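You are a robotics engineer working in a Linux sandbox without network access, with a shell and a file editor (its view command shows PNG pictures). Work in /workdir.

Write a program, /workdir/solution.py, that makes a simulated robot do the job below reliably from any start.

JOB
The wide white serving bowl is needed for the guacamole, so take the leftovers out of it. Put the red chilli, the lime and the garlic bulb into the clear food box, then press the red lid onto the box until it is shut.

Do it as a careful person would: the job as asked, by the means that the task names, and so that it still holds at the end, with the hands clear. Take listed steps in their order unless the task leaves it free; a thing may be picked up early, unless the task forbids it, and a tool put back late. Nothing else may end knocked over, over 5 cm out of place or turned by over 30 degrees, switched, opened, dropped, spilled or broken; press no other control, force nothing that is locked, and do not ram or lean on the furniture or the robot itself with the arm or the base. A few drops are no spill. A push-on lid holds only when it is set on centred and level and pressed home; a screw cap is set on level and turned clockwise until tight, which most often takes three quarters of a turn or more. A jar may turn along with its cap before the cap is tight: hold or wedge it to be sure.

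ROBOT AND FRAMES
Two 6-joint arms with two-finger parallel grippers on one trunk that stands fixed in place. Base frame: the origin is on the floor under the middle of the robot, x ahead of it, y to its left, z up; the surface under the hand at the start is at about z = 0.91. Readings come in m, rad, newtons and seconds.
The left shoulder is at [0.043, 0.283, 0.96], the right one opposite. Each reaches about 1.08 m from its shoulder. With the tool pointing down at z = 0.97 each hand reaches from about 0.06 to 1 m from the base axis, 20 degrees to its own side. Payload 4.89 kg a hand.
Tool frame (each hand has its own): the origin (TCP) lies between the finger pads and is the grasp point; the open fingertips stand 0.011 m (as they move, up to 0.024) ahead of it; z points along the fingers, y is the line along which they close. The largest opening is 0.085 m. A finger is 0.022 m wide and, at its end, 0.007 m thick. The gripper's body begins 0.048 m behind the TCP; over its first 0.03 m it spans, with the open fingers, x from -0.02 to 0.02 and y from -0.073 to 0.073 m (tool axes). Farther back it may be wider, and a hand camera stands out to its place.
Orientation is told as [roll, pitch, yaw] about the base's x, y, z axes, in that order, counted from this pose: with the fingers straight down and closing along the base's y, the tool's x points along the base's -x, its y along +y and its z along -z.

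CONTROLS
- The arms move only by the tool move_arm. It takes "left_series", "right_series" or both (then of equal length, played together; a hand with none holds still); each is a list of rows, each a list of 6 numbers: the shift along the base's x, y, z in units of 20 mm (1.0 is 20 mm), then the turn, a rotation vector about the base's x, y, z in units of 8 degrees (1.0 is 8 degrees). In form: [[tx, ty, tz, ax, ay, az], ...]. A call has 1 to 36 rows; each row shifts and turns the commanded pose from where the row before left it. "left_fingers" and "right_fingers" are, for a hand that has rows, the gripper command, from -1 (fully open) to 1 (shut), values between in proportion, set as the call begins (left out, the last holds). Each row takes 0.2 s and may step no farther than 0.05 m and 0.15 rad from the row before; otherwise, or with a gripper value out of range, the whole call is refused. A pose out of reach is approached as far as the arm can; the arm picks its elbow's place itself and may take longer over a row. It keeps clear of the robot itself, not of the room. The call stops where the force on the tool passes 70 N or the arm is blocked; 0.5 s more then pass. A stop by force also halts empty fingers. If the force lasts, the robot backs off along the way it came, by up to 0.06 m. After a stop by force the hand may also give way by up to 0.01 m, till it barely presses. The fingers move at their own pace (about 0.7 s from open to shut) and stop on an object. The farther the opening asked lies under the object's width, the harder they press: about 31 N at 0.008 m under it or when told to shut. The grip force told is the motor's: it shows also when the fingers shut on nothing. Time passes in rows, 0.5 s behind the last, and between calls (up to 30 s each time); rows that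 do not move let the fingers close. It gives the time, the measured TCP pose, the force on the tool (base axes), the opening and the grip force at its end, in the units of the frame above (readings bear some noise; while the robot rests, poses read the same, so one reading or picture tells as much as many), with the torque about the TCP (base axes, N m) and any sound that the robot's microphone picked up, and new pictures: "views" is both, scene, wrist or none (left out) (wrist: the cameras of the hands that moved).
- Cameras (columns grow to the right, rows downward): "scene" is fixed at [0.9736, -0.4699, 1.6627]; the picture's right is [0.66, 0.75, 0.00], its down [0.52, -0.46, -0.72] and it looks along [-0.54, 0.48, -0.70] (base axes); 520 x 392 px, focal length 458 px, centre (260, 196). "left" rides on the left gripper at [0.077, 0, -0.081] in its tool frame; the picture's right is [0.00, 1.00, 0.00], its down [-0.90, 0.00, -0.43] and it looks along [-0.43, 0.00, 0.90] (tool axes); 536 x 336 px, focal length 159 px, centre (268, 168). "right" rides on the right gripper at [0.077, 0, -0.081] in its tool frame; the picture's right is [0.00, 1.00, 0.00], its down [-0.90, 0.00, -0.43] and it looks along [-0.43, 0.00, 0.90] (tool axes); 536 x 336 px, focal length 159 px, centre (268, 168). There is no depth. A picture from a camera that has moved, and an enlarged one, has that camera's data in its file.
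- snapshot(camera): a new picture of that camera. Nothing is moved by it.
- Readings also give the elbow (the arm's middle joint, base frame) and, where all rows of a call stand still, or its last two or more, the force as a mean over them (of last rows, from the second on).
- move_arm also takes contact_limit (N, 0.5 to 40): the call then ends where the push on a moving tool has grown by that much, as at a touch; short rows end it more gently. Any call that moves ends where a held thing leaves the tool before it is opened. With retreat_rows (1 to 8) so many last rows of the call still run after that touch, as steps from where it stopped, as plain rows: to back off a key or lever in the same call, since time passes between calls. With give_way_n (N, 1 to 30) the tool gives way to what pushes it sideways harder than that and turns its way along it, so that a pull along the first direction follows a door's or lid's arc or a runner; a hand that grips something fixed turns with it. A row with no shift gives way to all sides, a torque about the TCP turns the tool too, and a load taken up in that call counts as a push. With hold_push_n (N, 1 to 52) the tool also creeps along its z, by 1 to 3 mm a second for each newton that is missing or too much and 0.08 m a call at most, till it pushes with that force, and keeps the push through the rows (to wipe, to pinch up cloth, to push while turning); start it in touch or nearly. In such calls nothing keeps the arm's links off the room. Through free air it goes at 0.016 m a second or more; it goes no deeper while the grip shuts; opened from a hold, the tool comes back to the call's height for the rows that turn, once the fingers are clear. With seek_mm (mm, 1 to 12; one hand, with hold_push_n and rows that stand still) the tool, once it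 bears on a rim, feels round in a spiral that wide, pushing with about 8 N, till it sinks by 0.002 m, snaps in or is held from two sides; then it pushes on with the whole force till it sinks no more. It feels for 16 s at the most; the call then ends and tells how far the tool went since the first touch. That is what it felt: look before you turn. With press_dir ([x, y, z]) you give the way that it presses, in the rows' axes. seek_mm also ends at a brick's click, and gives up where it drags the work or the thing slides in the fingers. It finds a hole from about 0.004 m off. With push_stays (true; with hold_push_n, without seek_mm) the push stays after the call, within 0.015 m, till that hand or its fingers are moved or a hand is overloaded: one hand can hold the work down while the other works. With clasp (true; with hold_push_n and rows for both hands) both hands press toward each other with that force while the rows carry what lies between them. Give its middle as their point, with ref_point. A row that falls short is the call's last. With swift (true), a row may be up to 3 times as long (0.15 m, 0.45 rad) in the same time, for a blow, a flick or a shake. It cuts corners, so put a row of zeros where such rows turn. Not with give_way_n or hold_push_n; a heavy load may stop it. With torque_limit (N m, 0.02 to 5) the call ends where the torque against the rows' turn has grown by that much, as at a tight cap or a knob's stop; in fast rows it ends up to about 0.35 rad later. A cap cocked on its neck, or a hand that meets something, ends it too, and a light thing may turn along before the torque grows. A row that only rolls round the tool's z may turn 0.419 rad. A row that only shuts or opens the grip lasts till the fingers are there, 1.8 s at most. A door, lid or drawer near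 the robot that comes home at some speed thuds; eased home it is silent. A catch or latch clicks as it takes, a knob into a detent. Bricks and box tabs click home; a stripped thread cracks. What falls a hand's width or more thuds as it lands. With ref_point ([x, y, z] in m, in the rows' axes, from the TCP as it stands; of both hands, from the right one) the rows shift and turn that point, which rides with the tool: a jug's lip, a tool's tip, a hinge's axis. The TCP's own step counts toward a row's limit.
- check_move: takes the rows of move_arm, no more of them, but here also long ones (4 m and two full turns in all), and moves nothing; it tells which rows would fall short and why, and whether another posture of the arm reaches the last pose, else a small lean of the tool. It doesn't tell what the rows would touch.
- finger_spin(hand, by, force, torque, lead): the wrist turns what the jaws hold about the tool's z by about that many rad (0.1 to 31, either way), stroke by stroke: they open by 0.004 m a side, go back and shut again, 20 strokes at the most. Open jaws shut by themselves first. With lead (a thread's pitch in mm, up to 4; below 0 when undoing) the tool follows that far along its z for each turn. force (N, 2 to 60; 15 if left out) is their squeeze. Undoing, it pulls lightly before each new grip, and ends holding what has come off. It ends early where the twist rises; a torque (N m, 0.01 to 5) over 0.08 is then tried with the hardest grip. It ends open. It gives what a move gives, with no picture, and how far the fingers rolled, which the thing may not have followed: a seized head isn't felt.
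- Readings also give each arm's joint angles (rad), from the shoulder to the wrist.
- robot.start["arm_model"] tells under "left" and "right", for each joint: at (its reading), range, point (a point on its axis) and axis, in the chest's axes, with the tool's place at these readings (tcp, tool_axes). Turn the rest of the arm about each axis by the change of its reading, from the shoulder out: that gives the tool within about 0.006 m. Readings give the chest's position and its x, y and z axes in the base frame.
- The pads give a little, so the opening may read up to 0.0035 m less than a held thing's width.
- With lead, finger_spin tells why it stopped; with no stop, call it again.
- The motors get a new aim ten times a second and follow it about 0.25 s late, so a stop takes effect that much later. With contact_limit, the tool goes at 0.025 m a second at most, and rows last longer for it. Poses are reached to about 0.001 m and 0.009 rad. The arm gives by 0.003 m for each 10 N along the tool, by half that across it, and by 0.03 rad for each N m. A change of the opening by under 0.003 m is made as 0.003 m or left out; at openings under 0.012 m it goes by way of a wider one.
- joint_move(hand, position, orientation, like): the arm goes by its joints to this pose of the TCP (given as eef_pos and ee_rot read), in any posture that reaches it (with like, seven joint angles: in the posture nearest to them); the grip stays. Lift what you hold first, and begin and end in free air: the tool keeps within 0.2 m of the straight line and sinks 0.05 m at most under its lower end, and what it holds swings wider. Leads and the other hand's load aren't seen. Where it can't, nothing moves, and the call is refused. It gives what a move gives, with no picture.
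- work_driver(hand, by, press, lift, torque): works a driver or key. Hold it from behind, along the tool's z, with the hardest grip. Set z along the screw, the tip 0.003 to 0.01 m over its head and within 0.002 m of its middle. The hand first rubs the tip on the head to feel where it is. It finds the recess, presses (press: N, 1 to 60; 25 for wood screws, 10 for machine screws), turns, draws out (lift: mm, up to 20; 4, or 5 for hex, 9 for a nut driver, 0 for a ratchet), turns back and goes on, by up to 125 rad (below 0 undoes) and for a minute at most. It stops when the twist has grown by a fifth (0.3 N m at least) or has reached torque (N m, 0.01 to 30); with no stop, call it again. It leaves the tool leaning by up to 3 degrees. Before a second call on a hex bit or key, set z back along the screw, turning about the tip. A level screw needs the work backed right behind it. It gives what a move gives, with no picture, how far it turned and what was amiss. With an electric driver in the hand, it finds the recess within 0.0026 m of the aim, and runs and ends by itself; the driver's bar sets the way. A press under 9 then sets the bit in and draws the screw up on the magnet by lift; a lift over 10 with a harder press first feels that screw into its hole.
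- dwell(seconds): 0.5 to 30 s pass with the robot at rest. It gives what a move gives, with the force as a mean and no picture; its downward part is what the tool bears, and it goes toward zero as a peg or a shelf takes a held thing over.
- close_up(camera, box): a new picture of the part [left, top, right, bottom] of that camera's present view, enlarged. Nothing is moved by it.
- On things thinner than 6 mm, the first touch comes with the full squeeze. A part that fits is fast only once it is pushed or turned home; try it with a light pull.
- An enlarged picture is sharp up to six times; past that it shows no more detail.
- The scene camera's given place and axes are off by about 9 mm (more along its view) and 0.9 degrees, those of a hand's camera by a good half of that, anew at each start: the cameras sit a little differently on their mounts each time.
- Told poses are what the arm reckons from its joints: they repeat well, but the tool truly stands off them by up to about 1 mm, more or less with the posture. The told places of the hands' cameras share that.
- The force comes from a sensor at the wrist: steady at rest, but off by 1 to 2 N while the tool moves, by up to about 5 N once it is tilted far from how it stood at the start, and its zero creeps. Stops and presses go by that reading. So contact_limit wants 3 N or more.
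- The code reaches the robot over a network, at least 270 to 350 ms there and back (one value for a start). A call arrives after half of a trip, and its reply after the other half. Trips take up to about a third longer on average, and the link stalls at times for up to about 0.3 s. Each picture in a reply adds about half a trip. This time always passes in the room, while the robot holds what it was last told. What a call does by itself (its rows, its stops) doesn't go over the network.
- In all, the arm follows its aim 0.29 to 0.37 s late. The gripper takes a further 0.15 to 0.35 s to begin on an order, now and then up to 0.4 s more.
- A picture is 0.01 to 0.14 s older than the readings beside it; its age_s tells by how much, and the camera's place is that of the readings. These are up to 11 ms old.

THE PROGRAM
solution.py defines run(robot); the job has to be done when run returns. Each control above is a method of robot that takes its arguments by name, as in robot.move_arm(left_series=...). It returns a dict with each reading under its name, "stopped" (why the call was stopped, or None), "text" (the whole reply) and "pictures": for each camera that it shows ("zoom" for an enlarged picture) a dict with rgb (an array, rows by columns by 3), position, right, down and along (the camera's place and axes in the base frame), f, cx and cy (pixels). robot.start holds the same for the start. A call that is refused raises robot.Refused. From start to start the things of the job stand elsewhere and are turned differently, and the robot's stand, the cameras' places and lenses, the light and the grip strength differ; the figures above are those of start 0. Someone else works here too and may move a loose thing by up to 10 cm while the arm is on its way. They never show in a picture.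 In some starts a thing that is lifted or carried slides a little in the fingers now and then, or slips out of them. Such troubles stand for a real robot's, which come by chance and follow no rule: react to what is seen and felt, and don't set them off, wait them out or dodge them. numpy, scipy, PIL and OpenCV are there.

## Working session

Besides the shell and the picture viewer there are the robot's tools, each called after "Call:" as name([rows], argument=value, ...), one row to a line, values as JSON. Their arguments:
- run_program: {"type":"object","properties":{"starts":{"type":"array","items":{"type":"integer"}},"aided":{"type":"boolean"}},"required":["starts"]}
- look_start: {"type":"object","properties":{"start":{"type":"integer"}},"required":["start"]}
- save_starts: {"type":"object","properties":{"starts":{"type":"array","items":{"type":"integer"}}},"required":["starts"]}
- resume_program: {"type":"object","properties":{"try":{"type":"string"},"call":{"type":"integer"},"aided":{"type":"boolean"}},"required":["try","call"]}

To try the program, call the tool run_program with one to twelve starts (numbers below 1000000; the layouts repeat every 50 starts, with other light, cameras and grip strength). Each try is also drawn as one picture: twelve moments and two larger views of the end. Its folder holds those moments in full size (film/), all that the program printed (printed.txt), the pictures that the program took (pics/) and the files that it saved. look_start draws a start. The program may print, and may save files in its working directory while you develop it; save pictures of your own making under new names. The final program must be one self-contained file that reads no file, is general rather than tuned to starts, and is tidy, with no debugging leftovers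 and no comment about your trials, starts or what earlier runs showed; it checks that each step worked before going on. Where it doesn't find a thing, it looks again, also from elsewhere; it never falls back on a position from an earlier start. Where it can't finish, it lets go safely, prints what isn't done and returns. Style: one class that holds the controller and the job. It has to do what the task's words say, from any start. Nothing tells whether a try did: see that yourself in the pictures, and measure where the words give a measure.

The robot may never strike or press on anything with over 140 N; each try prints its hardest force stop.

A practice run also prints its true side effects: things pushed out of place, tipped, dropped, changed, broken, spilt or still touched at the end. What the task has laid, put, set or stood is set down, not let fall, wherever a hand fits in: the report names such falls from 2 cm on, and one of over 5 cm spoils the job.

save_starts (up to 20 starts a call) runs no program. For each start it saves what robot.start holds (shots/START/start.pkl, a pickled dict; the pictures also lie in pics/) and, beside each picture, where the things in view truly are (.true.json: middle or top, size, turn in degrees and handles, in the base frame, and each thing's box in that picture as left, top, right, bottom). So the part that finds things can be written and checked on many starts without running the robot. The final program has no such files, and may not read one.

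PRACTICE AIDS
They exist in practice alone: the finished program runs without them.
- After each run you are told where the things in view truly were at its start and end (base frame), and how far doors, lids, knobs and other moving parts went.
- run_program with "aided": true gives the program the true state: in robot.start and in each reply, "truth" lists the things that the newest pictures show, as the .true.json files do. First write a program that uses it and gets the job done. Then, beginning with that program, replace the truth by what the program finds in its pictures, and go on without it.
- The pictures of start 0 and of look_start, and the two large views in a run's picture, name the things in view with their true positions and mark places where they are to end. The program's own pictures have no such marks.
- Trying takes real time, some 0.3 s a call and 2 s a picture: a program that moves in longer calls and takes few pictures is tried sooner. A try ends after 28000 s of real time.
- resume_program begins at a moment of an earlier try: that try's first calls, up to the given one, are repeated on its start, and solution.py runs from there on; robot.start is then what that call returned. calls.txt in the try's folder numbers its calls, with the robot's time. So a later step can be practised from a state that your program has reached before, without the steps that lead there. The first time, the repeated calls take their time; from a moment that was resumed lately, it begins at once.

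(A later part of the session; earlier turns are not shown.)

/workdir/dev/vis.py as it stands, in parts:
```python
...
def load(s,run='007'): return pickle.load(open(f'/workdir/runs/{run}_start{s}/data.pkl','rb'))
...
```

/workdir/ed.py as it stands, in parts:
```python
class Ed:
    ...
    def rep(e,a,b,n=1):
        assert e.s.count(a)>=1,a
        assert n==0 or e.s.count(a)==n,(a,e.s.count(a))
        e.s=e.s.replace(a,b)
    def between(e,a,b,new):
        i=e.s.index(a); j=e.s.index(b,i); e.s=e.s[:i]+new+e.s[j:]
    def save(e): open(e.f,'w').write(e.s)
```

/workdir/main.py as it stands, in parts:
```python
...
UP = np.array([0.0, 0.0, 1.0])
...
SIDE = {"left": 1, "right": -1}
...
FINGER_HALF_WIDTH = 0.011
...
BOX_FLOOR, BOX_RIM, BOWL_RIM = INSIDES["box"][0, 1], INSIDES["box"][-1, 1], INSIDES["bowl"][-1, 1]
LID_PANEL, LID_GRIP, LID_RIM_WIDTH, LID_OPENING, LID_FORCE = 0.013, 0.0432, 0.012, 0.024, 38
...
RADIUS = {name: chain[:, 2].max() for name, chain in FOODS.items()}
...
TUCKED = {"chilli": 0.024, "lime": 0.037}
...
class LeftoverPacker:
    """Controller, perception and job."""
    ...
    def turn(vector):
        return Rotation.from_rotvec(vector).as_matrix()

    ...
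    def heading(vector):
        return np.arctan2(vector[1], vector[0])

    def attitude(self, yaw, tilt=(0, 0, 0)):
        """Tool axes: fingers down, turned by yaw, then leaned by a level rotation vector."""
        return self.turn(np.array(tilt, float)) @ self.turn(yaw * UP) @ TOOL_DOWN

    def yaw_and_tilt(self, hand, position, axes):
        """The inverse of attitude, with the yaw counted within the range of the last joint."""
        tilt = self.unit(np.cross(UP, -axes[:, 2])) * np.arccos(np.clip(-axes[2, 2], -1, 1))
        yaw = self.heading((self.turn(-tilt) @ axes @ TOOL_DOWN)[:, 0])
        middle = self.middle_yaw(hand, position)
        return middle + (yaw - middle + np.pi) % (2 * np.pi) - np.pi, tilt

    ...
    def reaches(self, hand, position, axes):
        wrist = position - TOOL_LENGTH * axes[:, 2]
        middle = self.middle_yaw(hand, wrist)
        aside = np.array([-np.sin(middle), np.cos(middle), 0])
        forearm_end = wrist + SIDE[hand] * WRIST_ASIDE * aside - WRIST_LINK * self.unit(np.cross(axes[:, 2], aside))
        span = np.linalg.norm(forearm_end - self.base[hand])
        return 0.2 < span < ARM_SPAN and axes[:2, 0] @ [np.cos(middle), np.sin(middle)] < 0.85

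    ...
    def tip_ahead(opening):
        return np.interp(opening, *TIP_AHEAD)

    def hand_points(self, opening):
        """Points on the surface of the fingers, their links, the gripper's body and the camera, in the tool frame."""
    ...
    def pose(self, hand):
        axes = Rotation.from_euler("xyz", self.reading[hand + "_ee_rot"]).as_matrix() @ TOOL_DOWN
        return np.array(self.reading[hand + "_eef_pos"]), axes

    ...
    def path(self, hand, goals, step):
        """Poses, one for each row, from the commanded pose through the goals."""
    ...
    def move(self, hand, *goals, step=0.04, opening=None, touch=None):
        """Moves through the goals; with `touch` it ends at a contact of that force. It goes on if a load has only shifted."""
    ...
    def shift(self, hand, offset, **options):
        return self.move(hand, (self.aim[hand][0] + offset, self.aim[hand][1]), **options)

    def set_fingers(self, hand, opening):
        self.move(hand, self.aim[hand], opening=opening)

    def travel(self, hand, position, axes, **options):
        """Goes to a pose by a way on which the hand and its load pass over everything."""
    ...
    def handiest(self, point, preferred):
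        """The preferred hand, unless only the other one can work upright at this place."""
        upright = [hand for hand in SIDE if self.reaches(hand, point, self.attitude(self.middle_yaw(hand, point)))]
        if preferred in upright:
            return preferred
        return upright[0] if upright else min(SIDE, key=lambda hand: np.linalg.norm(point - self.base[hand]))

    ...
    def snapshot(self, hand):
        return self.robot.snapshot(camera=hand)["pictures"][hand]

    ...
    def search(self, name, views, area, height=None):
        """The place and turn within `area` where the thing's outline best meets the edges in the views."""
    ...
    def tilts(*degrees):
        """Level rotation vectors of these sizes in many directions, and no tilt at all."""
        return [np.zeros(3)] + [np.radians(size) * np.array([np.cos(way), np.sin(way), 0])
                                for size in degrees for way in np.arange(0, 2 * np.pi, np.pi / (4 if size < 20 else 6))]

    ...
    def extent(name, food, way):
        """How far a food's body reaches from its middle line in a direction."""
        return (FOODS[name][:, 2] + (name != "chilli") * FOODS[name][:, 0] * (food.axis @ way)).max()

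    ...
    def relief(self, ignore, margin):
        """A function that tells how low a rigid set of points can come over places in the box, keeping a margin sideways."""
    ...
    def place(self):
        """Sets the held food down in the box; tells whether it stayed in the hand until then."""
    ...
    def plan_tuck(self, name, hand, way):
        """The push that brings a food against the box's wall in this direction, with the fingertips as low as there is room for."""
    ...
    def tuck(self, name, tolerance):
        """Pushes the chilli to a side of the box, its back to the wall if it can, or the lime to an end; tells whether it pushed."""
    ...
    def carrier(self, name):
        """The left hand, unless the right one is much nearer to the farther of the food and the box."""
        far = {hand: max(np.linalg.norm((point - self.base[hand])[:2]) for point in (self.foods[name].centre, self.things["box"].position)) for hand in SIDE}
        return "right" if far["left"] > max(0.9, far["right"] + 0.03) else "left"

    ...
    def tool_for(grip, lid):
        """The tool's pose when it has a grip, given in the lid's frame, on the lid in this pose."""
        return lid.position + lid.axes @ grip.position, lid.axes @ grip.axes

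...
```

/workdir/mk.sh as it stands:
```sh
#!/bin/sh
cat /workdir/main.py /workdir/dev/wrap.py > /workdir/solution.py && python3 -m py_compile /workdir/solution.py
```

View /workdir/v/a.png

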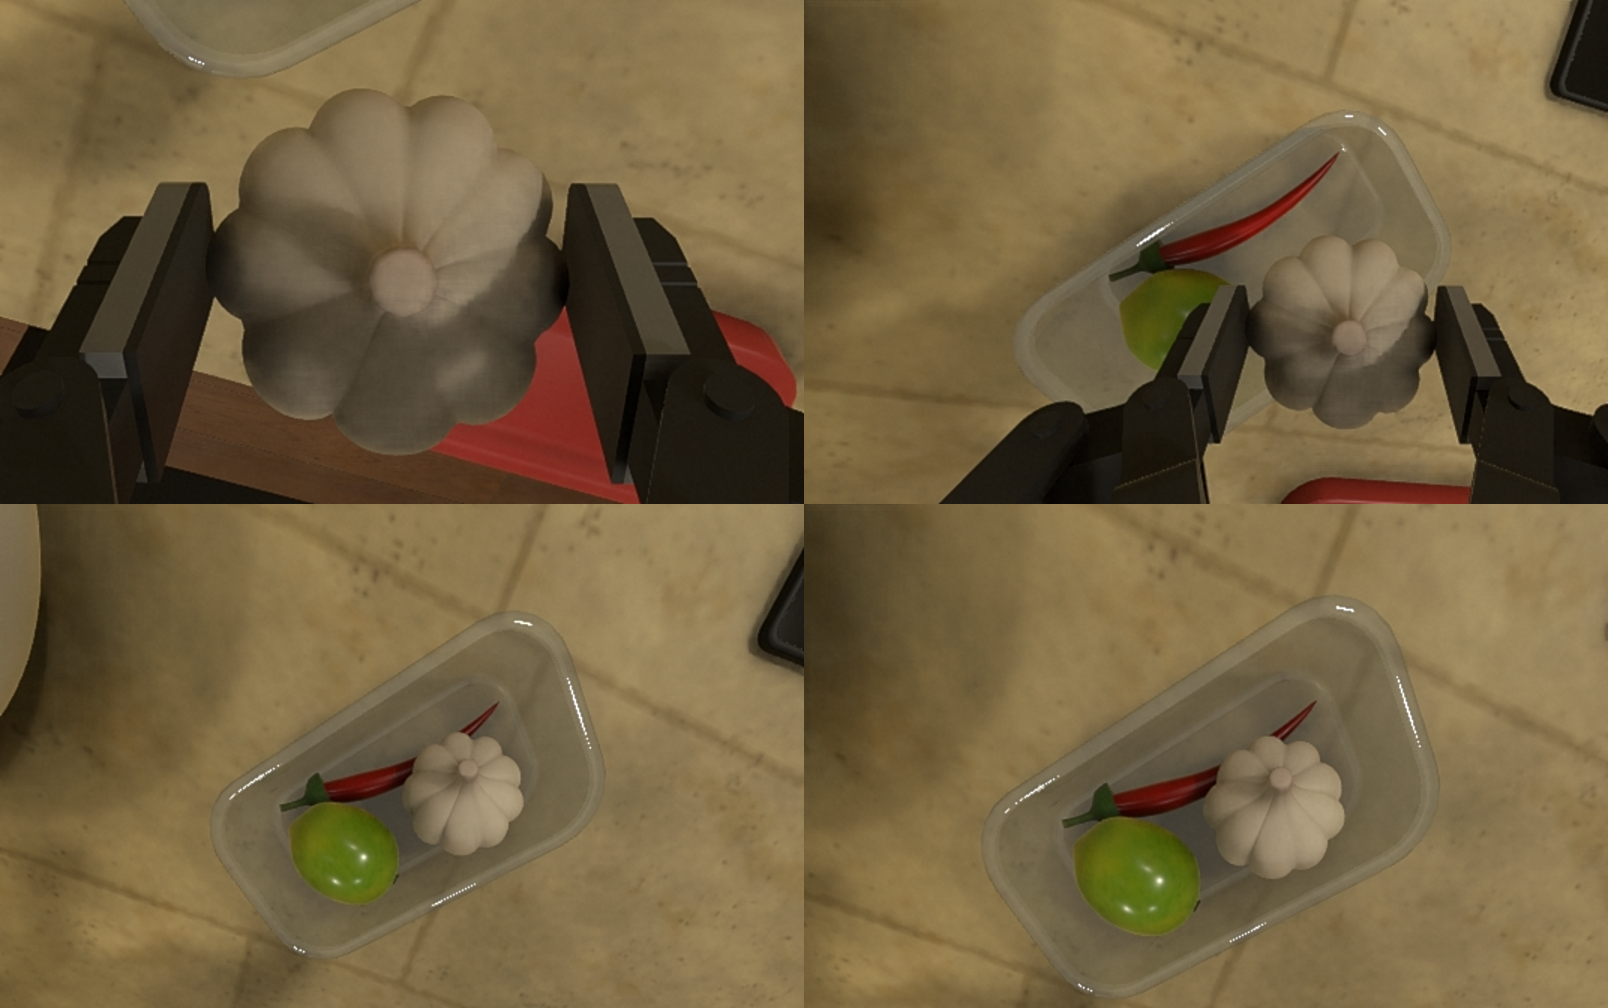

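```bash
cd /workdir && cat > dev/gz2.py <<'EOF'
import glob,re,sys,numpy as np
rows=[]
for d in sorted(glob.glob('/workdir/runs/0[4-9]*')):
    try: L=open(d+'/log.txt').read().splitlines()
    except: continue
    k=[i for i,l in enumerate(L) if l.startswith('> take_lid')]
    if not k: continue
    A=L[:k[0]]
    f=lambda name: eval((lambda l:l[l.index('('):])([l for l in A if 'TRUE '+name in l][-1]))
    try: g,box,ch,li=f('garlic'),f('food box'),f('chilli'),f('lime')
    except: continue
    kk=[i for i,l in enumerate(A) if l.startswith('> pack (garlic')][0]
    sp=[l for l in A[:kk] if 'spot chilli -> {' in l][-1]
    c,ax,bow=[np.array(eval(x)) for x in re.findall(r'(\[[^\]]*\])',sp)[:3]]
    a=np.radians(box[1]); along=np.array([np.cos(a),np.sin(a),0]); across=np.array([-np.sin(a),np.cos(a),0])
    b=np.array(box[0])
    if (np.array(ch[0])-b)@across<0: across=-across
    if ax@along<0: along=-along
    rel=lambda p:(round((np.array(p)-b)@along*1000),round((np.array(p)-b)@across*1000))
    rows.append((g[0][2],g[2],'g',rel(g[0]),'li',rel(li[0]),'ch',rel(ch[0]),'ang',round(np.degrees(np.arcsin(ax@across))),'bow',round(bow@across,2),d.split('/')[-1]))
rows.sort(key=lambda r:-r[0])
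for r in rows[:26]: print(*r)
print('inward bows'); 
for r in rows[26:]:
    if r[11]<0: print(*r)
print(len(rows))
EOF
python3 dev/gz2.py
```

```text
0.954 24 g (19, -4) li (-35, -6) ch (8, 17) ang 2 bow -0.78 056_start0
0.954 23 g (21, -6) li (-35, -7) ch (3, 18) ang 8 bow -0.72 056_start21
0.952 39 g (32, -4) li (-35, -5) ch (6, 18) ang 3 bow -0.84 056_start13
0.951 34 g (31, -4) li (-39, -7) ch (2, 17) ang 10 bow -0.76 056_start10
0.95 32 g (-29, -4) li (39, -7) ch (-3, 18) ang 8 bow -0.92 070_start131
0.947 47 g (-41, -2) li (21, -5) ch (7, 25) ang -1 bow 0.47 061_start26
0.946 41 g (-40, -6) li (22, -6) ch (-1, 23) ang 3 bow 0.46 060_start18
0.946 42 g (-20, -4) li (30, -8) ch (-9, 18) ang 13 bow 0.38 069_start124
0.945 39 g (-40, 3) li (30, -5) ch (0, 24) ang 4 bow 0.99 060_start13
0.945 29 g (-30, -3) li (30, -6) ch (-5, 22) ang 10 bow 0.52 061_start24
0.945 34 g (-23, -5) li (31, -6) ch (-2, 23) ang 3 bow 0.49 062_start36
0.945 62 g (-38, -5) li (15, -5) ch (5, 22) ang 2 bow 0.97 065_start111
0.945 36 g (-31, -4) li (46, -5) ch (-3, 23) ang 4 bow 0.3 070_start128
0.944 21 g (42, -11) li (-34, -7) ch (5, 17) ang 5 bow -0.87 056_start45
0.944 45 g (-38, 3) li (24, -6) ch (4, 24) ang 2 bow 0.95 060_start17
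0.944 58 g (-42, 2) li (22, -5) ch (7, 25) ang -5 bow 0.76 060_start3
0.944 39 g (-38, -6) li (31, -6) ch (-3, 22) ang 3 bow 0.59 061_start19
0.944 24 g (-38, -4) li (26, -6) ch (6, 24) ang -5 bow 0.53 061_start23
0.944 27 g (-28, -3) li (32, -4) ch (-3, 23) ang 5 bow 0.48 063_start38
0.944 39 g (-41, 3) li (28, -6) ch (1, 25) ang 1 bow 1.01 064_start148
0.944 48 g (-38, -2) li (21, -6) ch (-2, 25) ang 5 bow 0.69 065_start114
0.944 57 g (-23, -3) li (22, -6) ch (-7, 24) ang 11 bow 0.45 067_start121
0.944 33 g (-38, -3) li (16, -4) ch (4, 24) ang -2 bow 0.95 069_start125
0.944 44 g (-24, -4) li (37, 3) ch (-13, 20) ang 15 bow 0.94 070_start129
0.943 32 g (13, -11) li (-43, -5) ch (12, 21) ang -19 bow 0.68 056_start1
0.943 36 g (20, -13) li (-43, -5) ch (6, 17) ang -1 bow -0.87 056_start11
inward bows
0.943 34 g (-21, -10) li (39, -4) ch (1, 17) ang 2 bow -0.91 056_start12
0.943 19 g (-38, -10) li (36, -8) ch (-1, 17) ang 6 bow -0.9 056_start40
0.943 65 g (-33, -15) li (34, -2) ch (-3, 19) ang 6 bow -0.62 062_start32
0.942 17 g (-31, -12) li (37, -7) ch (5, 17) ang 0 bow -0.84 060_start21
0.94 0 g (-38, -6) li (19, -7) ch (3, 25) ang -5 bow -0.3 068_start106
0.937 109 g (-37, 1) li (47, -2) ch (-4, 23) ang 7 bow -0.57 060_start19
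103
```

```bash
cd /workdir && for r in 070_start131 062_start32 060_start21; do echo "== $r"; awk '/> place/{f=1} /> pack \(lime/{exit} f' runs/$r/log.txt | grep -E "spot chilli|plan_release|plan_tuck|TRUE chilli|TRUE food|> tuck|= tuck|w=" | cut -c1-250; done
```

```text
== 070_start131
  = plan_release  -> {cost=0.0247 position=[0.6908, -0.0515, 0.9585] over=[0.6908, -0.0515, 1.012] axes=R(h=139.1,z=[-0.09, -0.11, -0.99]) opening=0.0246 fall=0.0185}
      TRUE chilli ([0.656, -0.125, 1.067], 52.0, 16)
    #37 t=107.2 l rows=27 [0.6711, -0.1054, 1.079] [0.0, 0.0, -2.311] w=0.0156/11.3 F=[-0.1, 0.3, -0.2]   E=[-0.3, -1.5, 0.1]
      TRUE chilli ([0.656, -0.124, 1.055], 52.0, 16)
    #38 t=108.4 l rows=1 [0.6717, -0.1035, 1.0672] [0.001, 0.0, -2.311] w=0.0156/11.3 F=[-0.2, -0.7, 0.3]   E=[0.4, 0.8, 0.2]
  = spot chilli -> None
  = plan_release  -> {cost=0.0291 position=[0.6921, -0.049, 0.9574] over=[0.6921, -0.049, 1.012] axes=R(h=140.1,z=[0.0, 0.0, -1.0]) opening=0.0246 fall=0.0174}
      TRUE chilli ([0.713, -0.063, 1.0], 144.0, 16)
    #42 t=114.1 l rows=15 [0.6917, -0.0481, 1.0113] [0.002, 0.0, -0.7] w=0.0156/11.2 F=[-0.1, -0.2, 0.3]   E=[-0.8, 0.1, -0.9]
      TRUE chilli ([0.713, -0.065, 0.946], 144.0, 16)
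    #44 t=118.3 l rows=14 [0.6921, -0.0501, 0.9573] [0.002, 0.0, -0.701] w=0.0156/11.4 F=[0.0, -0.6, 0.6]   E=[0.0, -1.1, -0.1]
      TRUE chilli ([0.714, -0.064, 0.921], 143.0, 60)
    #45 t=119.8 l rows=1 [0.6921, -0.0501, 0.9574] [0.002, 0.0, -0.701] w=0.0244/0.1 F=[0.1, -0.7, 0.6]   E=[0.0, 0.0, 0.1]
    #46 t=122.0 l rows=6 [0.6922, -0.0499, 1.0121] [0.002, -0.002, -0.701] w=0.0244/0.0 F=[-0.4, -0.3, -0.7]   E=[0.1, 0.2, 0.1]
    #47 t=125.5 l rows=12 [0.6936, -0.1183, 1.0665] [0.004, -0.003, -1.853] w=0.0244/0.1 F=[0.1, 0.3, -0.2]   E=[-0.5, -0.4, -0.6]
  = spot chilli -> {centre=[0.7124, -0.061, 0.9223] axis=[-0.7656, 0.6433, 0.0096] bow=[-0.5575, -0.7221, 0.0] error=0.0003}
> tuck (chilli,0.0040) #49
  = plan_tuck chilli -> {cost=1.0314 way=[-0.6404, -0.7681, 0.0] over=[0.7199, -0.052, 1.0129] start=[0.7199, -0.052, 0.9707] end=[0.7014, -0.0743, 0.9707] axes=R(h=50.2,z=[0.26, 0.31, -0.91]) opening=0.0300 above=0.0264}
  = plan_tuck chilli -> {cost=0.9483 way=[0.6404, 0.7681, -0.0] over=[0.7005, -0.0753, 1.0145] start=[0.7005, -0.0753, 0.9491] end=[0.7166, -0.056, 0.9491] axes=R(h=50.2,z=[-0.13, -0.16, -0.98]) opening=0.0300 above=0.0033}
    #50 t=130.3 l rows=8 [0.701, -0.0752, 1.0147] [0.0, -0.208, -2.269] w=0.0304/0.1 F=[-0.3, 0.0, 0.4]   E=[0.5, 0.1, 0.2]
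    #51 t=134.8 l rows=17 [0.7009, -0.075, 0.95] [0.0, -0.208, -2.269] w=0.0304/0.1 F=[0.1, 0.1, 0.2]   E=[-0.1, 0.2, 0.7]
      TRUE chilli ([0.725, -0.047, 0.92], 135.0, 62)
      TRUE food box ([0.712, -0.059, 0.94], -40.0, 0)
    #52 t=138.3 l rows=13 [0.7163, -0.0564, 0.9501] [0.0, -0.208, -2.269] w=0.0308/0.3 F=[-1.2, -1.7, 2.0]   E=[-0.6, -0.6, 0.1]
      TRUE chilli ([0.725, -0.047, 0.921], 135.0, 65)
      TRUE food box ([0.712, -0.058, 0.94], -39.0, 0)
    #53 t=139.6 l rows=1 [0.7144, -0.0576, 0.9498] [0.0, -0.208, -2.269] w=0.0304/0.0 F=[0.1, 0.1, -0.1]   E=[0.0, 1.1, -0.3]
    #54 t=141.6 l rows=5 [0.7147, -0.0576, 1.0153] [0.0, -0.208, -2.269] w=0.0304/0.1 F=[0.0, -0.4, -0.4]   E=[0.3, 0.0, 0.1]
  = tuck chilli -> True
    #55 t=143.6 l rows=5 [0.6728, -0.1056, 1.0684] [0.0, 0.002, -2.269] w=0.0304/0.1 F=[0.1, -0.1, 0.2]   E=[-0.0, -0.3, 0.6]
  = spot chilli -> {centre=[0.7247, -0.0449, 0.9227] axis=[-0.6801, 0.7331, -0.0006] bow=[-0.6373, -0.6454, 0.0] error=0.0003}
== 062_start32
  = plan_release  -> {cost=0.0165 position=[0.6322, -0.1882, 0.9585] over=[0.6322, -0.1882, 1.0146] axes=R(h=147.1,z=[-0.08, -0.12, -0.99]) opening=0.0227 fall=0.0159 perch=0.0000 local=[-0.002, 0.006, 0.0]}
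      TRUE chilli ([0.656, -0.144, 1.063], 36.0, 75)
    #37 t=97.5 l rows=18 [0.6686, -0.1371, 1.0802] [-0.002, 0.0, 0.726] w=0.0137/5.7 F=[-0.3, -0.5, -0.4]  
      TRUE chilli ([0.656, -0.143, 1.05], 37.0, 75)
    #38 t=98.6 l rows=1 [0.6684, -0.137, 1.0676] [0.0, 0.0, 0.733] w=0.0137/5.1 F=[0.4, 0.0, 0.3]  
      TRUE chilli ([0.656, -0.144, 1.05], 37.0, 75)
  = spot chilli -> {centre=[0.6589, -0.1413, 1.0509] axis=[0.7446, 0.6313, 0.2167] bow=[0.4894, -0.6174, 0.1074] error=0.0005}
  = plan_release  -> {cost=0.0292 position=[0.6307, -0.1846, 0.9585] over=[0.6307, -0.1846, 1.0187] axes=R(h=148.3,z=[-0.08, -0.12, -0.99]) opening=0.0227 fall=0.0118 perch=0.0000 local=[0.0, 0.004, 0.0]}
      TRUE chilli ([0.621, -0.175, 1.001], -34.0, 67)
    #42 t=104.0 l rows=14 [0.6323, -0.1835, 1.019] [-0.141, 0.005, -0.551] w=0.0137/5.1 F=[1.1, -0.6, 0.5]  
      TRUE chilli ([0.621, -0.176, 1.001], -34.0, 67)
      TRUE chilli ([0.621, -0.176, 0.941], -34.0, 67)
    #44 t=108.5 l rows=16 [0.6324, -0.1837, 0.9589] [-0.141, 0.005, -0.551] w=0.0137/5.0 F=[0.8, -0.1, 0.6]  
      TRUE chilli ([0.624, -0.174, 0.921], -31.0, 82)
    #45 t=110.0 l rows=1 [0.6323, -0.1837, 0.9587] [-0.141, 0.005, -0.551] w=0.0227/0.1 F=[1.0, -0.1, 0.5]  
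    #46 t=112.3 l rows=7 [0.6324, -0.1835, 1.0185] [-0.141, 0.005, -0.551] w=0.0227/0.1 F=[0.1, 0.1, 0.2]  
    #47 t=115.8 l rows=13 [0.6686, -0.1359, 1.0669] [0.003, 0.0, 0.731] w=0.0227/0.0 F=[0.1, 0.0, -0.2]  
  = spot chilli -> {centre=[0.6257, -0.175, 0.9226] axis=[0.8743, -0.4854, -0.0003] bow=[-0.4458, -0.7279, 0.0] error=0.0004}
> tuck (chilli,0.0040) #49
  = plan_tuck chilli -> {cost=0.9950 way=[-0.5497, -0.8354, 0.0] over=[0.6347, -0.1612, 1.0145] start=[0.6347, -0.1612, 0.9639] end=[0.62, -0.1836, 0.9639] axes=R(h=-123.3,z=[0.11, 0.17, -0.98]) opening=0.0300 above=0.0178}
  = plan_tuck chilli -> {cost=0.9676 way=[0.5497, 0.8354, -0.0] over=[0.6152, -0.1909, 1.0149] start=[0.6152, -0.1909, 0.9548] end=[0.6291, -0.1698, 0.9548] axes=R(h=-123.3,z=[-0.06, -0.09, -0.99]) opening=0.0300 above=0.0083}
  = tuck chilli -> False
== 060_start21
  = plan_release  -> {cost=0.0254 position=[0.7707, -0.1322, 0.9574] over=[0.7707, -0.1322, 1.0133] axes=R(h=-170.8,z=[0.0, 0.0, -1.0]) opening=0.0242 fall=0.0161 perch=0.0000 local=[-0.004, 0.0, 0.0]}
      TRUE chilli ([0.864, -0.179, 1.066], 143.0, 22)
    #38 t=98.4 r rows=17 [0.8437, -0.1636, 1.0797] [0.0, 0.002, -0.712] w=0.0152/12.3 F=[-0.2, -0.2, 0.5]  
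      TRUE chilli ([0.864, -0.178, 1.054], 144.0, 22)
    #39 t=99.7 r rows=1 [0.8436, -0.1634, 1.0678] [0.0, 0.0, -0.712] w=0.0152/13.0 F=[-0.8, 1.2, 1.6]  
  = spot chilli -> None
  = plan_release  -> {cost=0.0254 position=[0.7699, -0.1327, 0.9574] over=[0.7699, -0.1327, 1.0133] axes=R(h=-170.4,z=[0.0, 0.0, -1.0]) opening=0.0242 fall=0.0161 perch=0.0000 local=[-0.004, 0.0, 0.0]}
      TRUE chilli ([0.795, -0.125, 1.0], -166.0, 22)
    #43 t=104.6 r rows=10 [0.7709, -0.131, 1.0133] [0.0, 0.002, 0.168] w=0.0152/12.2 F=[-1.6, 0.7, 1.4]  
      TRUE chilli ([0.796, -0.125, 1.0], -166.0, 22)
      TRUE chilli ([0.796, -0.125, 0.944], -166.0, 22)
    #45 t=109.1 r rows=14 [0.771, -0.1313, 0.9574] [0.0, 0.003, 0.168] w=0.0152/12.5 F=[-0.3, -0.4, 0.3]  
      TRUE chilli ([0.795, -0.123, 0.921], -167.0, 60)
    #46 t=110.7 r rows=1 [0.771, -0.1314, 0.9574] [0.0, 0.003, 0.168] w=0.024/0.0 F=[-0.4, -0.2, 0.4]  
    #47 t=112.8 r rows=6 [0.7711, -0.1314, 1.0132] [0.0, 0.003, 0.168] w=0.024/0.0 F=[-0.3, -0.4, 0.0]  
    #48 t=116.8 r rows=15 [0.4213, -0.5586, 1.1905] [0.004, -0.007, 0.003] w=0.024/0.1 F=[0.2, 0.8, -0.3]  
    #49 t=121.9 l rows=21 [0.801, -0.0796, 1.0606] [-0.157, 0.14, 1.796] w=0.0632/0.1 F=[-0.2, 0.1, -0.3]  
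  = spot chilli -> {centre=[0.7928, -0.1233, 0.9227] axis=[-0.9824, -0.1865, -0.006] bow=[0.2075, -0.8439, 0.0] error=0.0003}
> tuck (chilli,0.0040) #51
  = plan_tuck chilli -> {cost=0.9284 way=[-0.1709, 0.9853, 0.0] over=[0.7966, -0.1449, 1.0149] start=[0.7966, -0.1449, 0.941] end=[0.7926, -0.1219, 0.941] axes=R(h=99.8,z=[0.02, -0.1, -0.99]) opening=0.0300}
  = plan_tuck chilli -> {cost=1.1105 way=[0.1709, -0.9853, -0.0] over=[0.7906, -0.1107, 1.0129] start=[0.7906, -0.1107, 0.9904] end=[0.7962, -0.1428, 0.9904] axes=R(h=99.8,z=[-0.07, 0.4, -0.91]) opening=0.0300}
    #52 t=129.0 l rows=18 [0.4207, 0.5592, 1.1902] [-0.002, 0.002, -0.004] w=0.0632/0.2 F=[0.1, 0.0, 0.0]  
    #53 t=133.9 r rows=18 [0.798, -0.1429, 1.0155] [-0.004, -0.103, -1.4] w=0.0301/0.0 F=[-0.2, -0.4, 0.9]  
    #54 t=138.7 r rows=19 [0.7981, -0.1436, 0.9413] [-0.004, -0.103, -1.4] w=0.0301/0.1 F=[-0.6, 0.0, 1.5]  
      TRUE chilli ([0.791, -0.103, 0.921], -169.0, 58)
      TRUE food box ([0.798, -0.12, 0.94], 8.0, 0)
    #55 t=142.0 r rows=12 [0.794, -0.1206, 0.9415] [-0.004, -0.103, -1.4] w=0.0301/0.2 F=[0.3, -1.3, 0.9]  
      TRUE chilli ([0.791, -0.103, 0.921], -169.0, 60)
    #56 t=143.2 r rows=1 [0.7949, -0.1246, 0.9413] [-0.004, -0.103, -1.4] w=0.0301/0.0 F=[-0.1, -0.2, 0.1]  
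    #57 t=145.2 r rows=5 [0.7953, -0.1242, 1.0157] [0.0, -0.103, -1.4] w=0.0301/0.1 F=[-0.4, -0.3, 0.0]  
  = tuck chilli -> True
    #58 t=149.3 r rows=15 [0.4213, -0.5589, 1.1905] [0.005, -0.002, 0.002] w=0.0301/0.1 F=[-0.3, 0.6, -0.6]  
    #59 t=154.7 l rows=21 [0.8018, -0.0808, 1.0613] [-0.157, 0.142, 1.796] w=0.0632/0.0 F=[-0.6, 0.0, -0.2]  
  = spot chilli -> {centre=[0.7893, -0.1035, 0.9228] axis=[-0.9901, -0.1399, -0.0087] bow=[0.1639, -0.8286, 0.0] error=0.0003}
```

```bash
cd /workdir && tail -3 runs/070_start131/calls.txt | cut -c1-200; cp main.py solution.py && cat >> solution.py <<'EOF'

def run(robot):
    import pickle
    first = pickle.load(open("/workdir/shots/0/start.pkl", "rb")) if False else None
    p = LeftoverPacker.__new__(LeftoverPacker)
    p.robot = robot; p.reading = robot.start; p.heard = ""; p.held = None
    p.aim = {hand: p.pose(hand) for hand in SIDE}
    p.base = {hand: np.array([0.043, 0.283 * s, 0.96]) for hand, s in SIDE.items()}
    lid = Record(position=np.array([0.719, -0.065, 0.9625]), axes=p.turn(np.radians(-40) * UP))
    axes = p.attitude(0)
    grip = Record(position=np.array([0, -LID_GRIP, LID_PANEL]) - p.tip_ahead(LID_OPENING) * axes[:, 2], axes=axes)
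    position, axes = p.tool_for(grip, lid)
    def show(tag):
        r = robot.snapshot(camera="right")
        print(tag, p.reading["right_eef_pos"], p.reading["right_width"], p.reading["right_contact_force"], p.heard,
              [(x["name"], x["centre"], x.get("tilt")) for x in r.get("truth", []) if x["name"] in ("lid", "food box", "garlic bulb")])
    p.move("right", (position + 0.08 * UP, axes), (position + 0.02 * UP, axes), opening=LID_OPENING); show("over")
    p.move("right", (position - 0.003 * UP, axes), step=0.0012, touch=3); show("down")
    p.set_fingers("right", 0); show("shut")
    p.shift("right", 0.012 * UP, step=0.002); show("up")
    p.shift("right", 0.012 * UP, step=0.002); show("up")
EOF
```

```text
139 320.8 s move_arm
140 322.8 s move_arm
141 327.0 s move_arm
```

Call:
resume_program(try="070_start131", call=141, aided=true)

```text
start 131: the program ran to its end; ended at 345 s after 10 calls; force stops 0; side effects: box was pushed out of place; box/cap is still touched; picture: runs/071_start131/film.png
truly, at the start (base frame, m): chilli middle [0.744, 0.204, 0.928], turned -108.0 degrees; food box middle [0.709, -0.062, 0.94], turned -40.0 degrees; lime middle [0.715, 0.227, 0.941], turned -34.0 degrees; garlic bulb middle [0.695, 0.183, 0.948], turned -41.0 degrees; lid middle [0.521, -0.21, 0.918], turned -90.0 degrees
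truly, at the end (base frame, m): chilli middle [0.731, -0.053, 0.943], turned 135.0 degrees; food box middle [0.719, -0.066, 0.963], turned -40.0 degrees; lime middle [0.684, -0.046, 0.96], turned -91.0 degrees; garlic bulb middle [0.741, -0.09, 0.969], turned -2.0 degrees; lid middle [0.719, -0.066, 0.993], turned -40.0 degrees; black phone middle [0.878, -0.254, 0.914], turned -85.0 degrees; serving bowl middle [0.74, 0.2, 0.96], turned -90.0 degrees; scored avocado cube middle [0.992, -0.059, 0.953], turned 103.0 degrees; scored avocado cube middle [0.994, -0.036, 0.951], turned 103.0 degrees; scored avocado cube middle [1.005, -0.011, 0.95], turned 103.0 degrees; scored avocado cube middle [1.015, -0.056, 0.95], turned 103.0 degrees; big avocado half middle [1.014, -0.053, 0.955], turned 103.0 degrees; third worktop cupboard drawer middle [0.685, 0.11, 0.761], slid to 0.0 (shut 0.0, open 0.34); scored avocado cube middle [1.025, -0.03, 0.95], turned 103.0 degrees; scored avocado cube middle [1.038, -0.053, 0.953], turned 103.0 degrees; scored avocado cube middle [1.043, -0.074, 0.955], turned 103.0 degrees
truly, parts that move: third worktop cupboard drawer slides from 0 (shut) to 340 (open) mm: 0 at the start, 0 to 0 on the way, 0 at the end; fourth worktop cupboard drawer slides from 0 (shut) to 340 (open) mm: 0 at the start, 0 to 0 on the way, 0 at the end; second worktop cupboard drawer slides from 0 (shut) to 340 (open) mm: 0 at the start, 0 to 0 on the way, 0 at the end
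over [0.6915, -0.0977, 1.0201] 0.0239 [-0.1, -0.2, 0.2]  [('food box', [0.719, -0.065, 0.94], 0), ('garlic bulb', [0.741, -0.089, 0.947], 39), ('lid', [0.719, -0.065, 0.971], 0)]
down [0.6912, -0.0986, 0.9978] 0.0239 [-0.3, -0.3, 1.2]  [('food box', [0.719, -0.065, 0.94], 0), ('garlic bulb', [0.741, -0.089, 0.947], 39), ('lid', [0.719, -0.065, 0.971], 0)]
shut [0.6913, -0.0984, 0.9982] 0.012 [0.5, 0.3, 1.3]  [('food box', [0.719, -0.065, 0.94], 0), ('garlic bulb', [0.741, -0.089, 0.947], 38), ('lid', [0.719, -0.065, 0.971], 0)]
up [0.6911, -0.0986, 1.0093] 0.012 [-0.1, -0.5, -2.6]  [('food box', [0.718, -0.066, 0.951], 0), ('garlic bulb', [0.74, -0.09, 0.958], 39), ('lid', [0.718, -0.065, 0.981], 0)]
up [0.6916, -0.0987, 1.0211] 0.012 [-0.2, -0.6, -2.4]  [('food box', [0.719, -0.066, 0.963], 0), ('garlic bulb', [0.741, -0.09, 0.969], 39), ('lid', [0.719, -0.066, 0.993], 0)]
```

```bash
cd /workdir && cat > dev/landings.py <<'EOF'
import glob,re,pickle,numpy as np,sys
sys.path.insert(0,'/workdir')
out=[]
for d in sorted(glob.glob('/workdir/runs/0[6-9]*')):
    try: L=open(d+'/log.txt').read().splitlines()
    except: continue
    k=[i for i,l in enumerate(L) if l.startswith('> tuck (chilli')]
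    if not k: continue
    A=L[:k[0]]
    sp=[l for l in A if 'spot chilli -> {' in l][-1]
    c,ax,bow=[np.array(eval(x)) for x in re.findall(r'(\[[^\]]*\])',sp)[:3]]
    def thing(name):
        l=[l for l in A if f'fit_outline {name} ->' in l and 'sure=True' in l][-1]
        return np.array(eval(re.search(r'position=(\[[^\]]*\])',l)[1])), np.radians(float(re.search(r'h=([-\d.]+)',l)[1]))
    try: out.append((d.split('/')[-1],c,ax,bow,thing('box'),thing('bowl')))
    except Exception as e: print(d,e)
pickle.dump(out,open('/workdir/dev/landings.pkl','wb')); print(len(out))
EOF
python3 dev/landings.py; cat > dev/tuckre.py <<'EOF'
import pickle,sys,numpy as np,importlib
sys.path.insert(0,'/workdir')
M=importlib.import_module(sys.argv[1]); R=M.Record
class Fake: pass
f=Fake(); f.start=pickle.load(open('/workdir/shots/0/start.pkl','rb'))
res=[]
for name,c,ax,bow,box,bowl in pickle.load(open('/workdir/dev/landings.pkl','rb')):
    p=M.LeftoverPacker(f)
    p.things={k:R(position=v[0],axes=p.turn(v[1]*M.UP)) for k,v in (('box',box),('bowl',bowl))}
    p.foods={'chilli':R(centre=c,axis=ax,bow=bow)}
    across=p.things['box'].axes[:,1]; back=across*np.sign(across@bow)
    got=[]
    p.travel=lambda hand,*a,**k: got.append(k['opening'])
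    goals=[]
    p.move=lambda hand,*a,**k: goals.append(a[0][0])
    p.shift=lambda *a,**k: None
    p.pose=lambda hand:(np.zeros(3),None)
    did=p.tuck('chilli',0.004)
    way=np.sign((goals[1]-goals[0])@back) if did else 0
    res.append((round((c-box[0])@back*1000,1),round(bow@back,2),round(np.degrees(np.arcsin(ax@back))),way,got,round(goals[0][2]-p.tip_ahead(got[0]),4) if did else None,name))
res.sort(key=lambda r:r[0])
for r in res:
    if r[3]!=1 or r[0]<2 or r[4]!=[0.03]: print(*r)
print(len(res),sum(r[3]==1 for r in res))
EOF
python3 dev/tuckre.py main
```

```text
92
-24.4 0.42 5 0 [] None 068_start106
-23.7 0.52 -2 0 [] None 066_start114
-23.7 0.59 -4 0 [] None 067_start106
-23.7 0.7 -10 -1.0 [0.03] 0.916 069_start124
-23.5 0.36 7 -1.0 [0.03] 0.916 062_start27
-5.6 0.87 1 -1.0 [0.03] 0.917 060_start21
-3.0 0.91 0 -1.0 [0.03] 0.925 070_start131
-1.1 0.87 5 0 [] None 062_start30
-0.8 0.85 -4 0 [] None 062_start32
-0.7 0.87 1 0 [] None 063_start38
-0.5 0.92 -1 0 [] None 070_start129
0.0 0.9 -1 0 [] None 060_start19
0.1 0.89 1 0 [] None 061_start16
0.1 0.87 0 0 [] None 062_start38
0.5 0.93 0 0 [] None 063_start30
0.6 0.89 2 0 [] None 061_start0
0.8 0.9 -1 1.0 [0.03] 0.9229 060_start17
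0.8 0.95 -1 1.0 [0.03] 0.9259 070_start130
1.3 0.91 -1 1.0 [0.03] 0.924 064_start147
1.7 0.86 2 1.0 [0.03] 0.9233 060_start1
1.7 0.9 -10 1.0 [0.03] 0.9233 070_start128
1.9 0.92 2 1.0 [0.03] 0.92 061_start21
21.5 0.59 2 0 [] None 061_start19
92 75
```

```bash
cd /workdir && cp main.py main_071.py && cat > e1.py <<'EOF'
from ed import Ed
e = Ed()
e.between('''    def plan_tuck(self, name, hand, way):''', '''    def carrier(self, name):''', '''    def plan_tuck(self, name, hand, way, opening):
        """The push that brings a food against the box's wall in this direction, with the fingertips as low as there is room for."""
        food, box, thin = self.foods[name], self.things["box"], name == "chilli"
        slack, narrow = TUCKED[name] - way @ (food.centre - box.position), thin and opening == 0
        lead = self.extent(name, food, way) + (FINGER_HALF_WIDTH if thin else 0.013)
        aim, gaps = food.centre - 0.008 * narrow * food.axis, np.arange(0.002 - 0.008 * thin, 0.022, 0.001)
        starts = aim - (lead + gaps)[:, None] * way
        ends = aim + (np.linspace(-0.002, slack, 6) - lead)[:, None] * way
        lowest, rest = self.relief(None, 0.002), self.relief(name, 0.002)
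        best = Record(cost=np.inf)
        for flip, tilt in product((-np.pi / 2, np.pi / 2), self.tilts(6, 12, 24)):
            axes = self.attitude(self.heading(box.axes[:, 0]) + flip, box.axes @ tilt)
            tip = self.tip_ahead(opening) * axes[:, 2]
            points = self.hand_points(opening) @ axes.T - tip
            heights = np.maximum(lowest(points, starts), rest(points, ends).max()) + 0.002
            heights = np.maximum(heights, BOX_FLOOR + RADIUS[name] - 0.009)
            k = (heights - 0.2 * np.minimum(gaps, 0.007)).argmin()
            start, end = (np.append(place[:2], heights[k]) - tip for place in (starts[k], ends[-1]))
            over, above = start + (BOX_RIM + 0.02 - heights[k]) * UP, heights[k] - food.centre[2]
            cost = heights[k] + 3 * max(0, above) + 0.01 * np.linalg.norm(tilt) + 0.2 * slack - 0.012 * food.bow @ way + 0.008 * narrow
            cost += 0.0003 * abs(self.yaw_and_tilt(hand, start, axes)[0] - self.yaw_and_tilt(hand, *self.aim[hand])[0])
            if cost < best.cost and above < 0.6 * RADIUS[name] and all(self.reaches(hand, place, axes) for place in (over, start, end)):
                best = Record(cost=cost, way=way, over=over, start=start, end=end, axes=axes, opening=opening)
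        return best

    def tuck(self, name, tolerance):
        """Pushes the chilli to a side of the box, its back to the wall if it can, or the lime to an end; tells whether it pushed."""
        food, box, thin = self.foods[name], self.things["box"], name == "chilli"
        across, offset = box.axes[:, int(thin)], food.centre - box.position
        if TUCKED[name] - abs(across @ offset) + 0.03 * thin * abs(across @ food.axis) < tolerance:
            return False
        hand = self.handiest(food.centre + 0.07 * UP, "left")
        ways = [way for way in (across, -across) if way @ offset >= -0.012 * thin]
        pushes = [self.plan_tuck(name, hand, way, opening) for way in ways for opening in ((0.03, 0) if thin else (0,))]
        push = min(pushes, key=lambda push: push.cost)
        if not np.isfinite(push.cost):
            return False
        self.travel(hand, push.over, push.axes, opening=push.opening)
        self.move(hand, (push.start, push.axes), step=0.004, touch=3)
        if self.pose(hand)[0][2] < push.start[2] + 0.004:
            self.move(hand, (np.append(push.end[:2], self.aim[hand][0][2]), push.axes), step=0.002, touch=4)
            self.shift(hand, -0.003 * push.way)
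        self.shift(hand, (push.over[2] - self.aim[hand][0][2]) * UP, step=0.015)
        return True

''')
e.save()
EOF
cat ed.py | sed -n 1,30p; python3 e1.py && grep -n "def carrier" main.py && time python3 dev/tuckre.py main
```

```text
class Ed:
    def __init__(e,f='/workdir/main.py'): e.f=f; e.s=open(f).read()
    def rep(e,a,b,n=1):
        assert e.s.count(a)>=1,a
        assert n==0 or e.s.count(a)==n,(a,e.s.count(a))
        e.s=e.s.replace(a,b)
    def between(e,a,b,new):
        i=e.s.index(a); j=e.s.index(b,i); e.s=e.s[:i]+new+e.s[j:]
    def save(e): open(e.f,'w').write(e.s)
1128:    def carrier(self, name):
-24.4 0.42 5 0 [] None 068_start106
-23.7 0.52 -2 0 [] None 066_start114
-23.7 0.59 -4 0 [] None 067_start106
-23.7 0.7 -10 -1.0 [0.03] 0.916 069_start124
-23.5 0.36 7 -1.0 [0.03] 0.916 062_start27
-5.6 0.87 1 -1.0 [0.03] 0.917 060_start21
-3.0 0.91 0 -1.0 [0.03] 0.925 070_start131
-1.1 0.87 5 0 [] None 062_start30
-0.8 0.85 -4 0 [] None 062_start32
-0.7 0.87 1 0 [] None 063_start38
-0.5 0.92 -1 0 [] None 070_start129
0.0 0.9 -1 0 [] None 060_start19
0.1 0.89 1 0 [] None 061_start16
0.1 0.87 0 0 [] None 062_start38
0.5 0.93 0 0 [] None 063_start30
0.6 0.89 2 0 [] None 061_start0
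0.8 0.9 -1 1.0 [0.03] 0.9229 060_start17
0.8 0.95 -1 1.0 [0.03] 0.9259 070_start130
1.3 0.91 -1 1.0 [0.03] 0.924 064_start147
1.7 0.86 2 1.0 [0.03] 0.9233 060_start1
1.7 0.9 -10 1.0 [0] 0.917 070_start128
1.9 0.92 2 1.0 [0.03] 0.92 061_start21
21.5 0.59 2 0 [] None 061_start19
92 75
real	0m52.166s
user	0m46.921s
sys	0m5.414s
```

```bash
cd /workdir && cat > dev/tuckdbg.py <<'EOF'
import pickle,sys,numpy as np
sys.path.insert(0,'/workdir')
import main as M; R=M.Record; UP=M.UP
np.set_printoptions(linewidth=200,precision=0,suppress=True)
class Fake: pass
f=Fake(); f.start=pickle.load(open('/workdir/shots/0/start.pkl','rb'))
for name,c,ax,bow,box,bowl in pickle.load(open('/workdir/dev/landings.pkl','rb')):
    if name not in sys.argv[1:]: continue
    p=M.LeftoverPacker(f)
    p.things={k:R(position=v[0],axes=p.turn(v[1]*M.UP)) for k,v in (('box',box),('bowl',bowl))}
    food=p.foods['chilli']=R(centre=c,axis=ax,bow=bow); B=p.things['box']
    across=B.axes[:,1]; way=across*np.sign(across@bow)
    print(name,'offset',(c-B.position)@way*1000, (c-B.position)@ax*1000)
    lowest,rest=p.relief(None,0.002),p.relief('chilli',0.002)
    backs=np.arange(0.010,0.03,0.001)
    print('    backs',backs*1000)
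    for opening,sh in ((0.03,0),(0,-0.008)):
      for deg in (0,4,8,-4):
        axes=p.attitude(p.heading(B.axes[:,0])+np.pi/2,np.cross(UP,way)*np.radians(deg))
        tip=p.tip_ahead(opening)*axes[:,2]; pts=p.hand_points(opening)@axes.T-tip
        st=c+sh*ax-backs[:,None]*way
        print(opening,deg,'all ',(lowest(pts,st)-0.914)*1000); print('     wall',(rest(pts,st)-0.914)*1000)
EOF
python3 dev/tuckdbg.py 062_start32
```

```text
062_start32 offset -0.7735411989458358 0.5189000000000143
    backs [10. 11. 12. 13. 14. 15. 16. 17. 18. 19. 20. 21. 22. 23. 24. 25. 26. 27. 28. 29.]
0.03 0 all  [18. 17. 17. 17. 17. 16. 15. 15. 15. 15. 16. 23. 32. 41. 49. 56. 57. 57. 57. 57.]
     wall [ 0.  0.  0.  0.  0.  0. 10. 15. 15. 15. 16. 23. 32. 41. 49. 56. 57. 57. 57. 57.]
0.03 4 all  [18. 18. 18. 18. 17. 17. 16. 16. 14. 12. 15. 22. 31. 40. 48. 55. 56. 56. 56. 56.]
     wall [ 1.  1.  1.  1.  1.  1.  1.  1.  1.  9. 15. 22. 31. 40. 48. 55. 56. 56. 56. 56.]
0.03 8 all  [19. 19. 19. 18. 18. 18. 17. 16. 15. 13. 10. 21. 28. 39. 48. 54. 55. 55. 56. 56.]
     wall [ 2.  2.  2.  2.  2.  2.  2.  2.  2.  8. 10. 21. 28. 39. 48. 54. 55. 55. 56. 56.]
0.03 -4 all  [17. 17. 16. 16. 16. 16. 16. 16. 16. 16. 17. 24. 32. 41. 50. 56. 58. 58. 58. 58.]
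     wall [ 1.  1.  1. 11. 16. 16. 16. 16. 16. 16. 17. 24. 32. 41. 50. 56. 58. 58. 58. 58.]
0 0 all  [16. 16. 15. 14. 13.  0.  5. 10. 15. 15. 15. 20. 27. 38. 44. 50. 55. 57. 57. 57.]
     wall [ 0.  0.  0.  0.  0.  0.  5. 10. 15. 15. 15. 20. 27. 38. 44. 50. 55. 57. 57. 57.]
0 4 all  [17. 16. 16. 15. 13.  2.  1.  1.  1.  4.  9. 19. 26. 37. 43. 49. 55. 56. 56. 56.]
     wall [ 1.  1.  1.  1.  1.  1.  1.  1.  1.  4.  9. 19. 26. 37. 43. 49. 55. 56. 56. 56.]
0 8 all  [17. 17. 17. 15. 14.  2.  2.  2.  2.  2.  8. 14. 25. 31. 42. 47. 54. 55. 55. 56.]
     wall [ 2.  2.  2.  2.  2.  2.  2.  2.  2.  2.  8. 14. 25. 31. 42. 47. 54. 55. 55. 56.]
0 -4 all  [15. 15. 14. 13. 12. 16. 16. 16. 16. 16. 16. 21. 28. 39. 45. 51. 56. 58. 58. 58.]
     wall [ 1.  1.  1.  1. 12. 16. 16. 16. 16. 16. 16. 21. 28. 39. 45. 51. 56. 58. 58. 58.]
```

```bash
cd /workdir && python3 - <<'EOF'
from ed import Ed
e = Ed()
e.rep("(np.linspace(-0.002, slack, 6) - lead)", "(np.linspace(-gaps[0], slack, 6) - lead)")
e.save()
EOF
time python3 dev/tuckre.py main
```

```text
-24.4 0.42 5 0 [] None 068_start106
-23.7 0.52 -2 0 [] None 066_start114
-23.7 0.59 -4 0 [] None 067_start106
-23.7 0.7 -10 -1.0 [0.03] 0.916 069_start124
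-23.5 0.36 7 -1.0 [0.03] 0.916 062_start27
-5.6 0.87 1 1.0 [0] 0.9228 060_start21
-3.0 0.91 0 1.0 [0] 0.917 070_start131
-1.1 0.87 5 1.0 [0.03] 0.917 062_start30
-0.8 0.85 -4 1.0 [0] 0.916 062_start32
-0.7 0.87 1 1.0 [0.03] 0.9178 063_start38
-0.5 0.92 -1 1.0 [0.03] 0.9189 070_start129
0.0 0.9 -1 1.0 [0.03] 0.9183 060_start19
0.1 0.89 1 1.0 [0.03] 0.917 061_start16
0.1 0.87 0 1.0 [0.03] 0.9183 062_start38
0.5 0.93 0 1.0 [0.03] 0.917 063_start30
0.6 0.89 2 1.0 [0.03] 0.917 061_start0
0.8 0.9 -1 1.0 [0.03] 0.917 060_start17
0.8 0.95 -1 1.0 [0.03] 0.917 070_start130
1.3 0.91 -1 1.0 [0.03] 0.917 064_start147
1.7 0.86 2 1.0 [0.03] 0.917 060_start1
1.7 0.9 -10 1.0 [0] 0.916 070_start128
1.9 0.92 2 1.0 [0.03] 0.916 061_start21
21.5 0.59 2 0 [] None 061_start19
92 86
real	0m53.835s
user	0m48.066s
sys	0m5.897s
```

```bash
cd /workdir && ./mk.sh && python3 -c "import solution"
```

```text
(no output)
```

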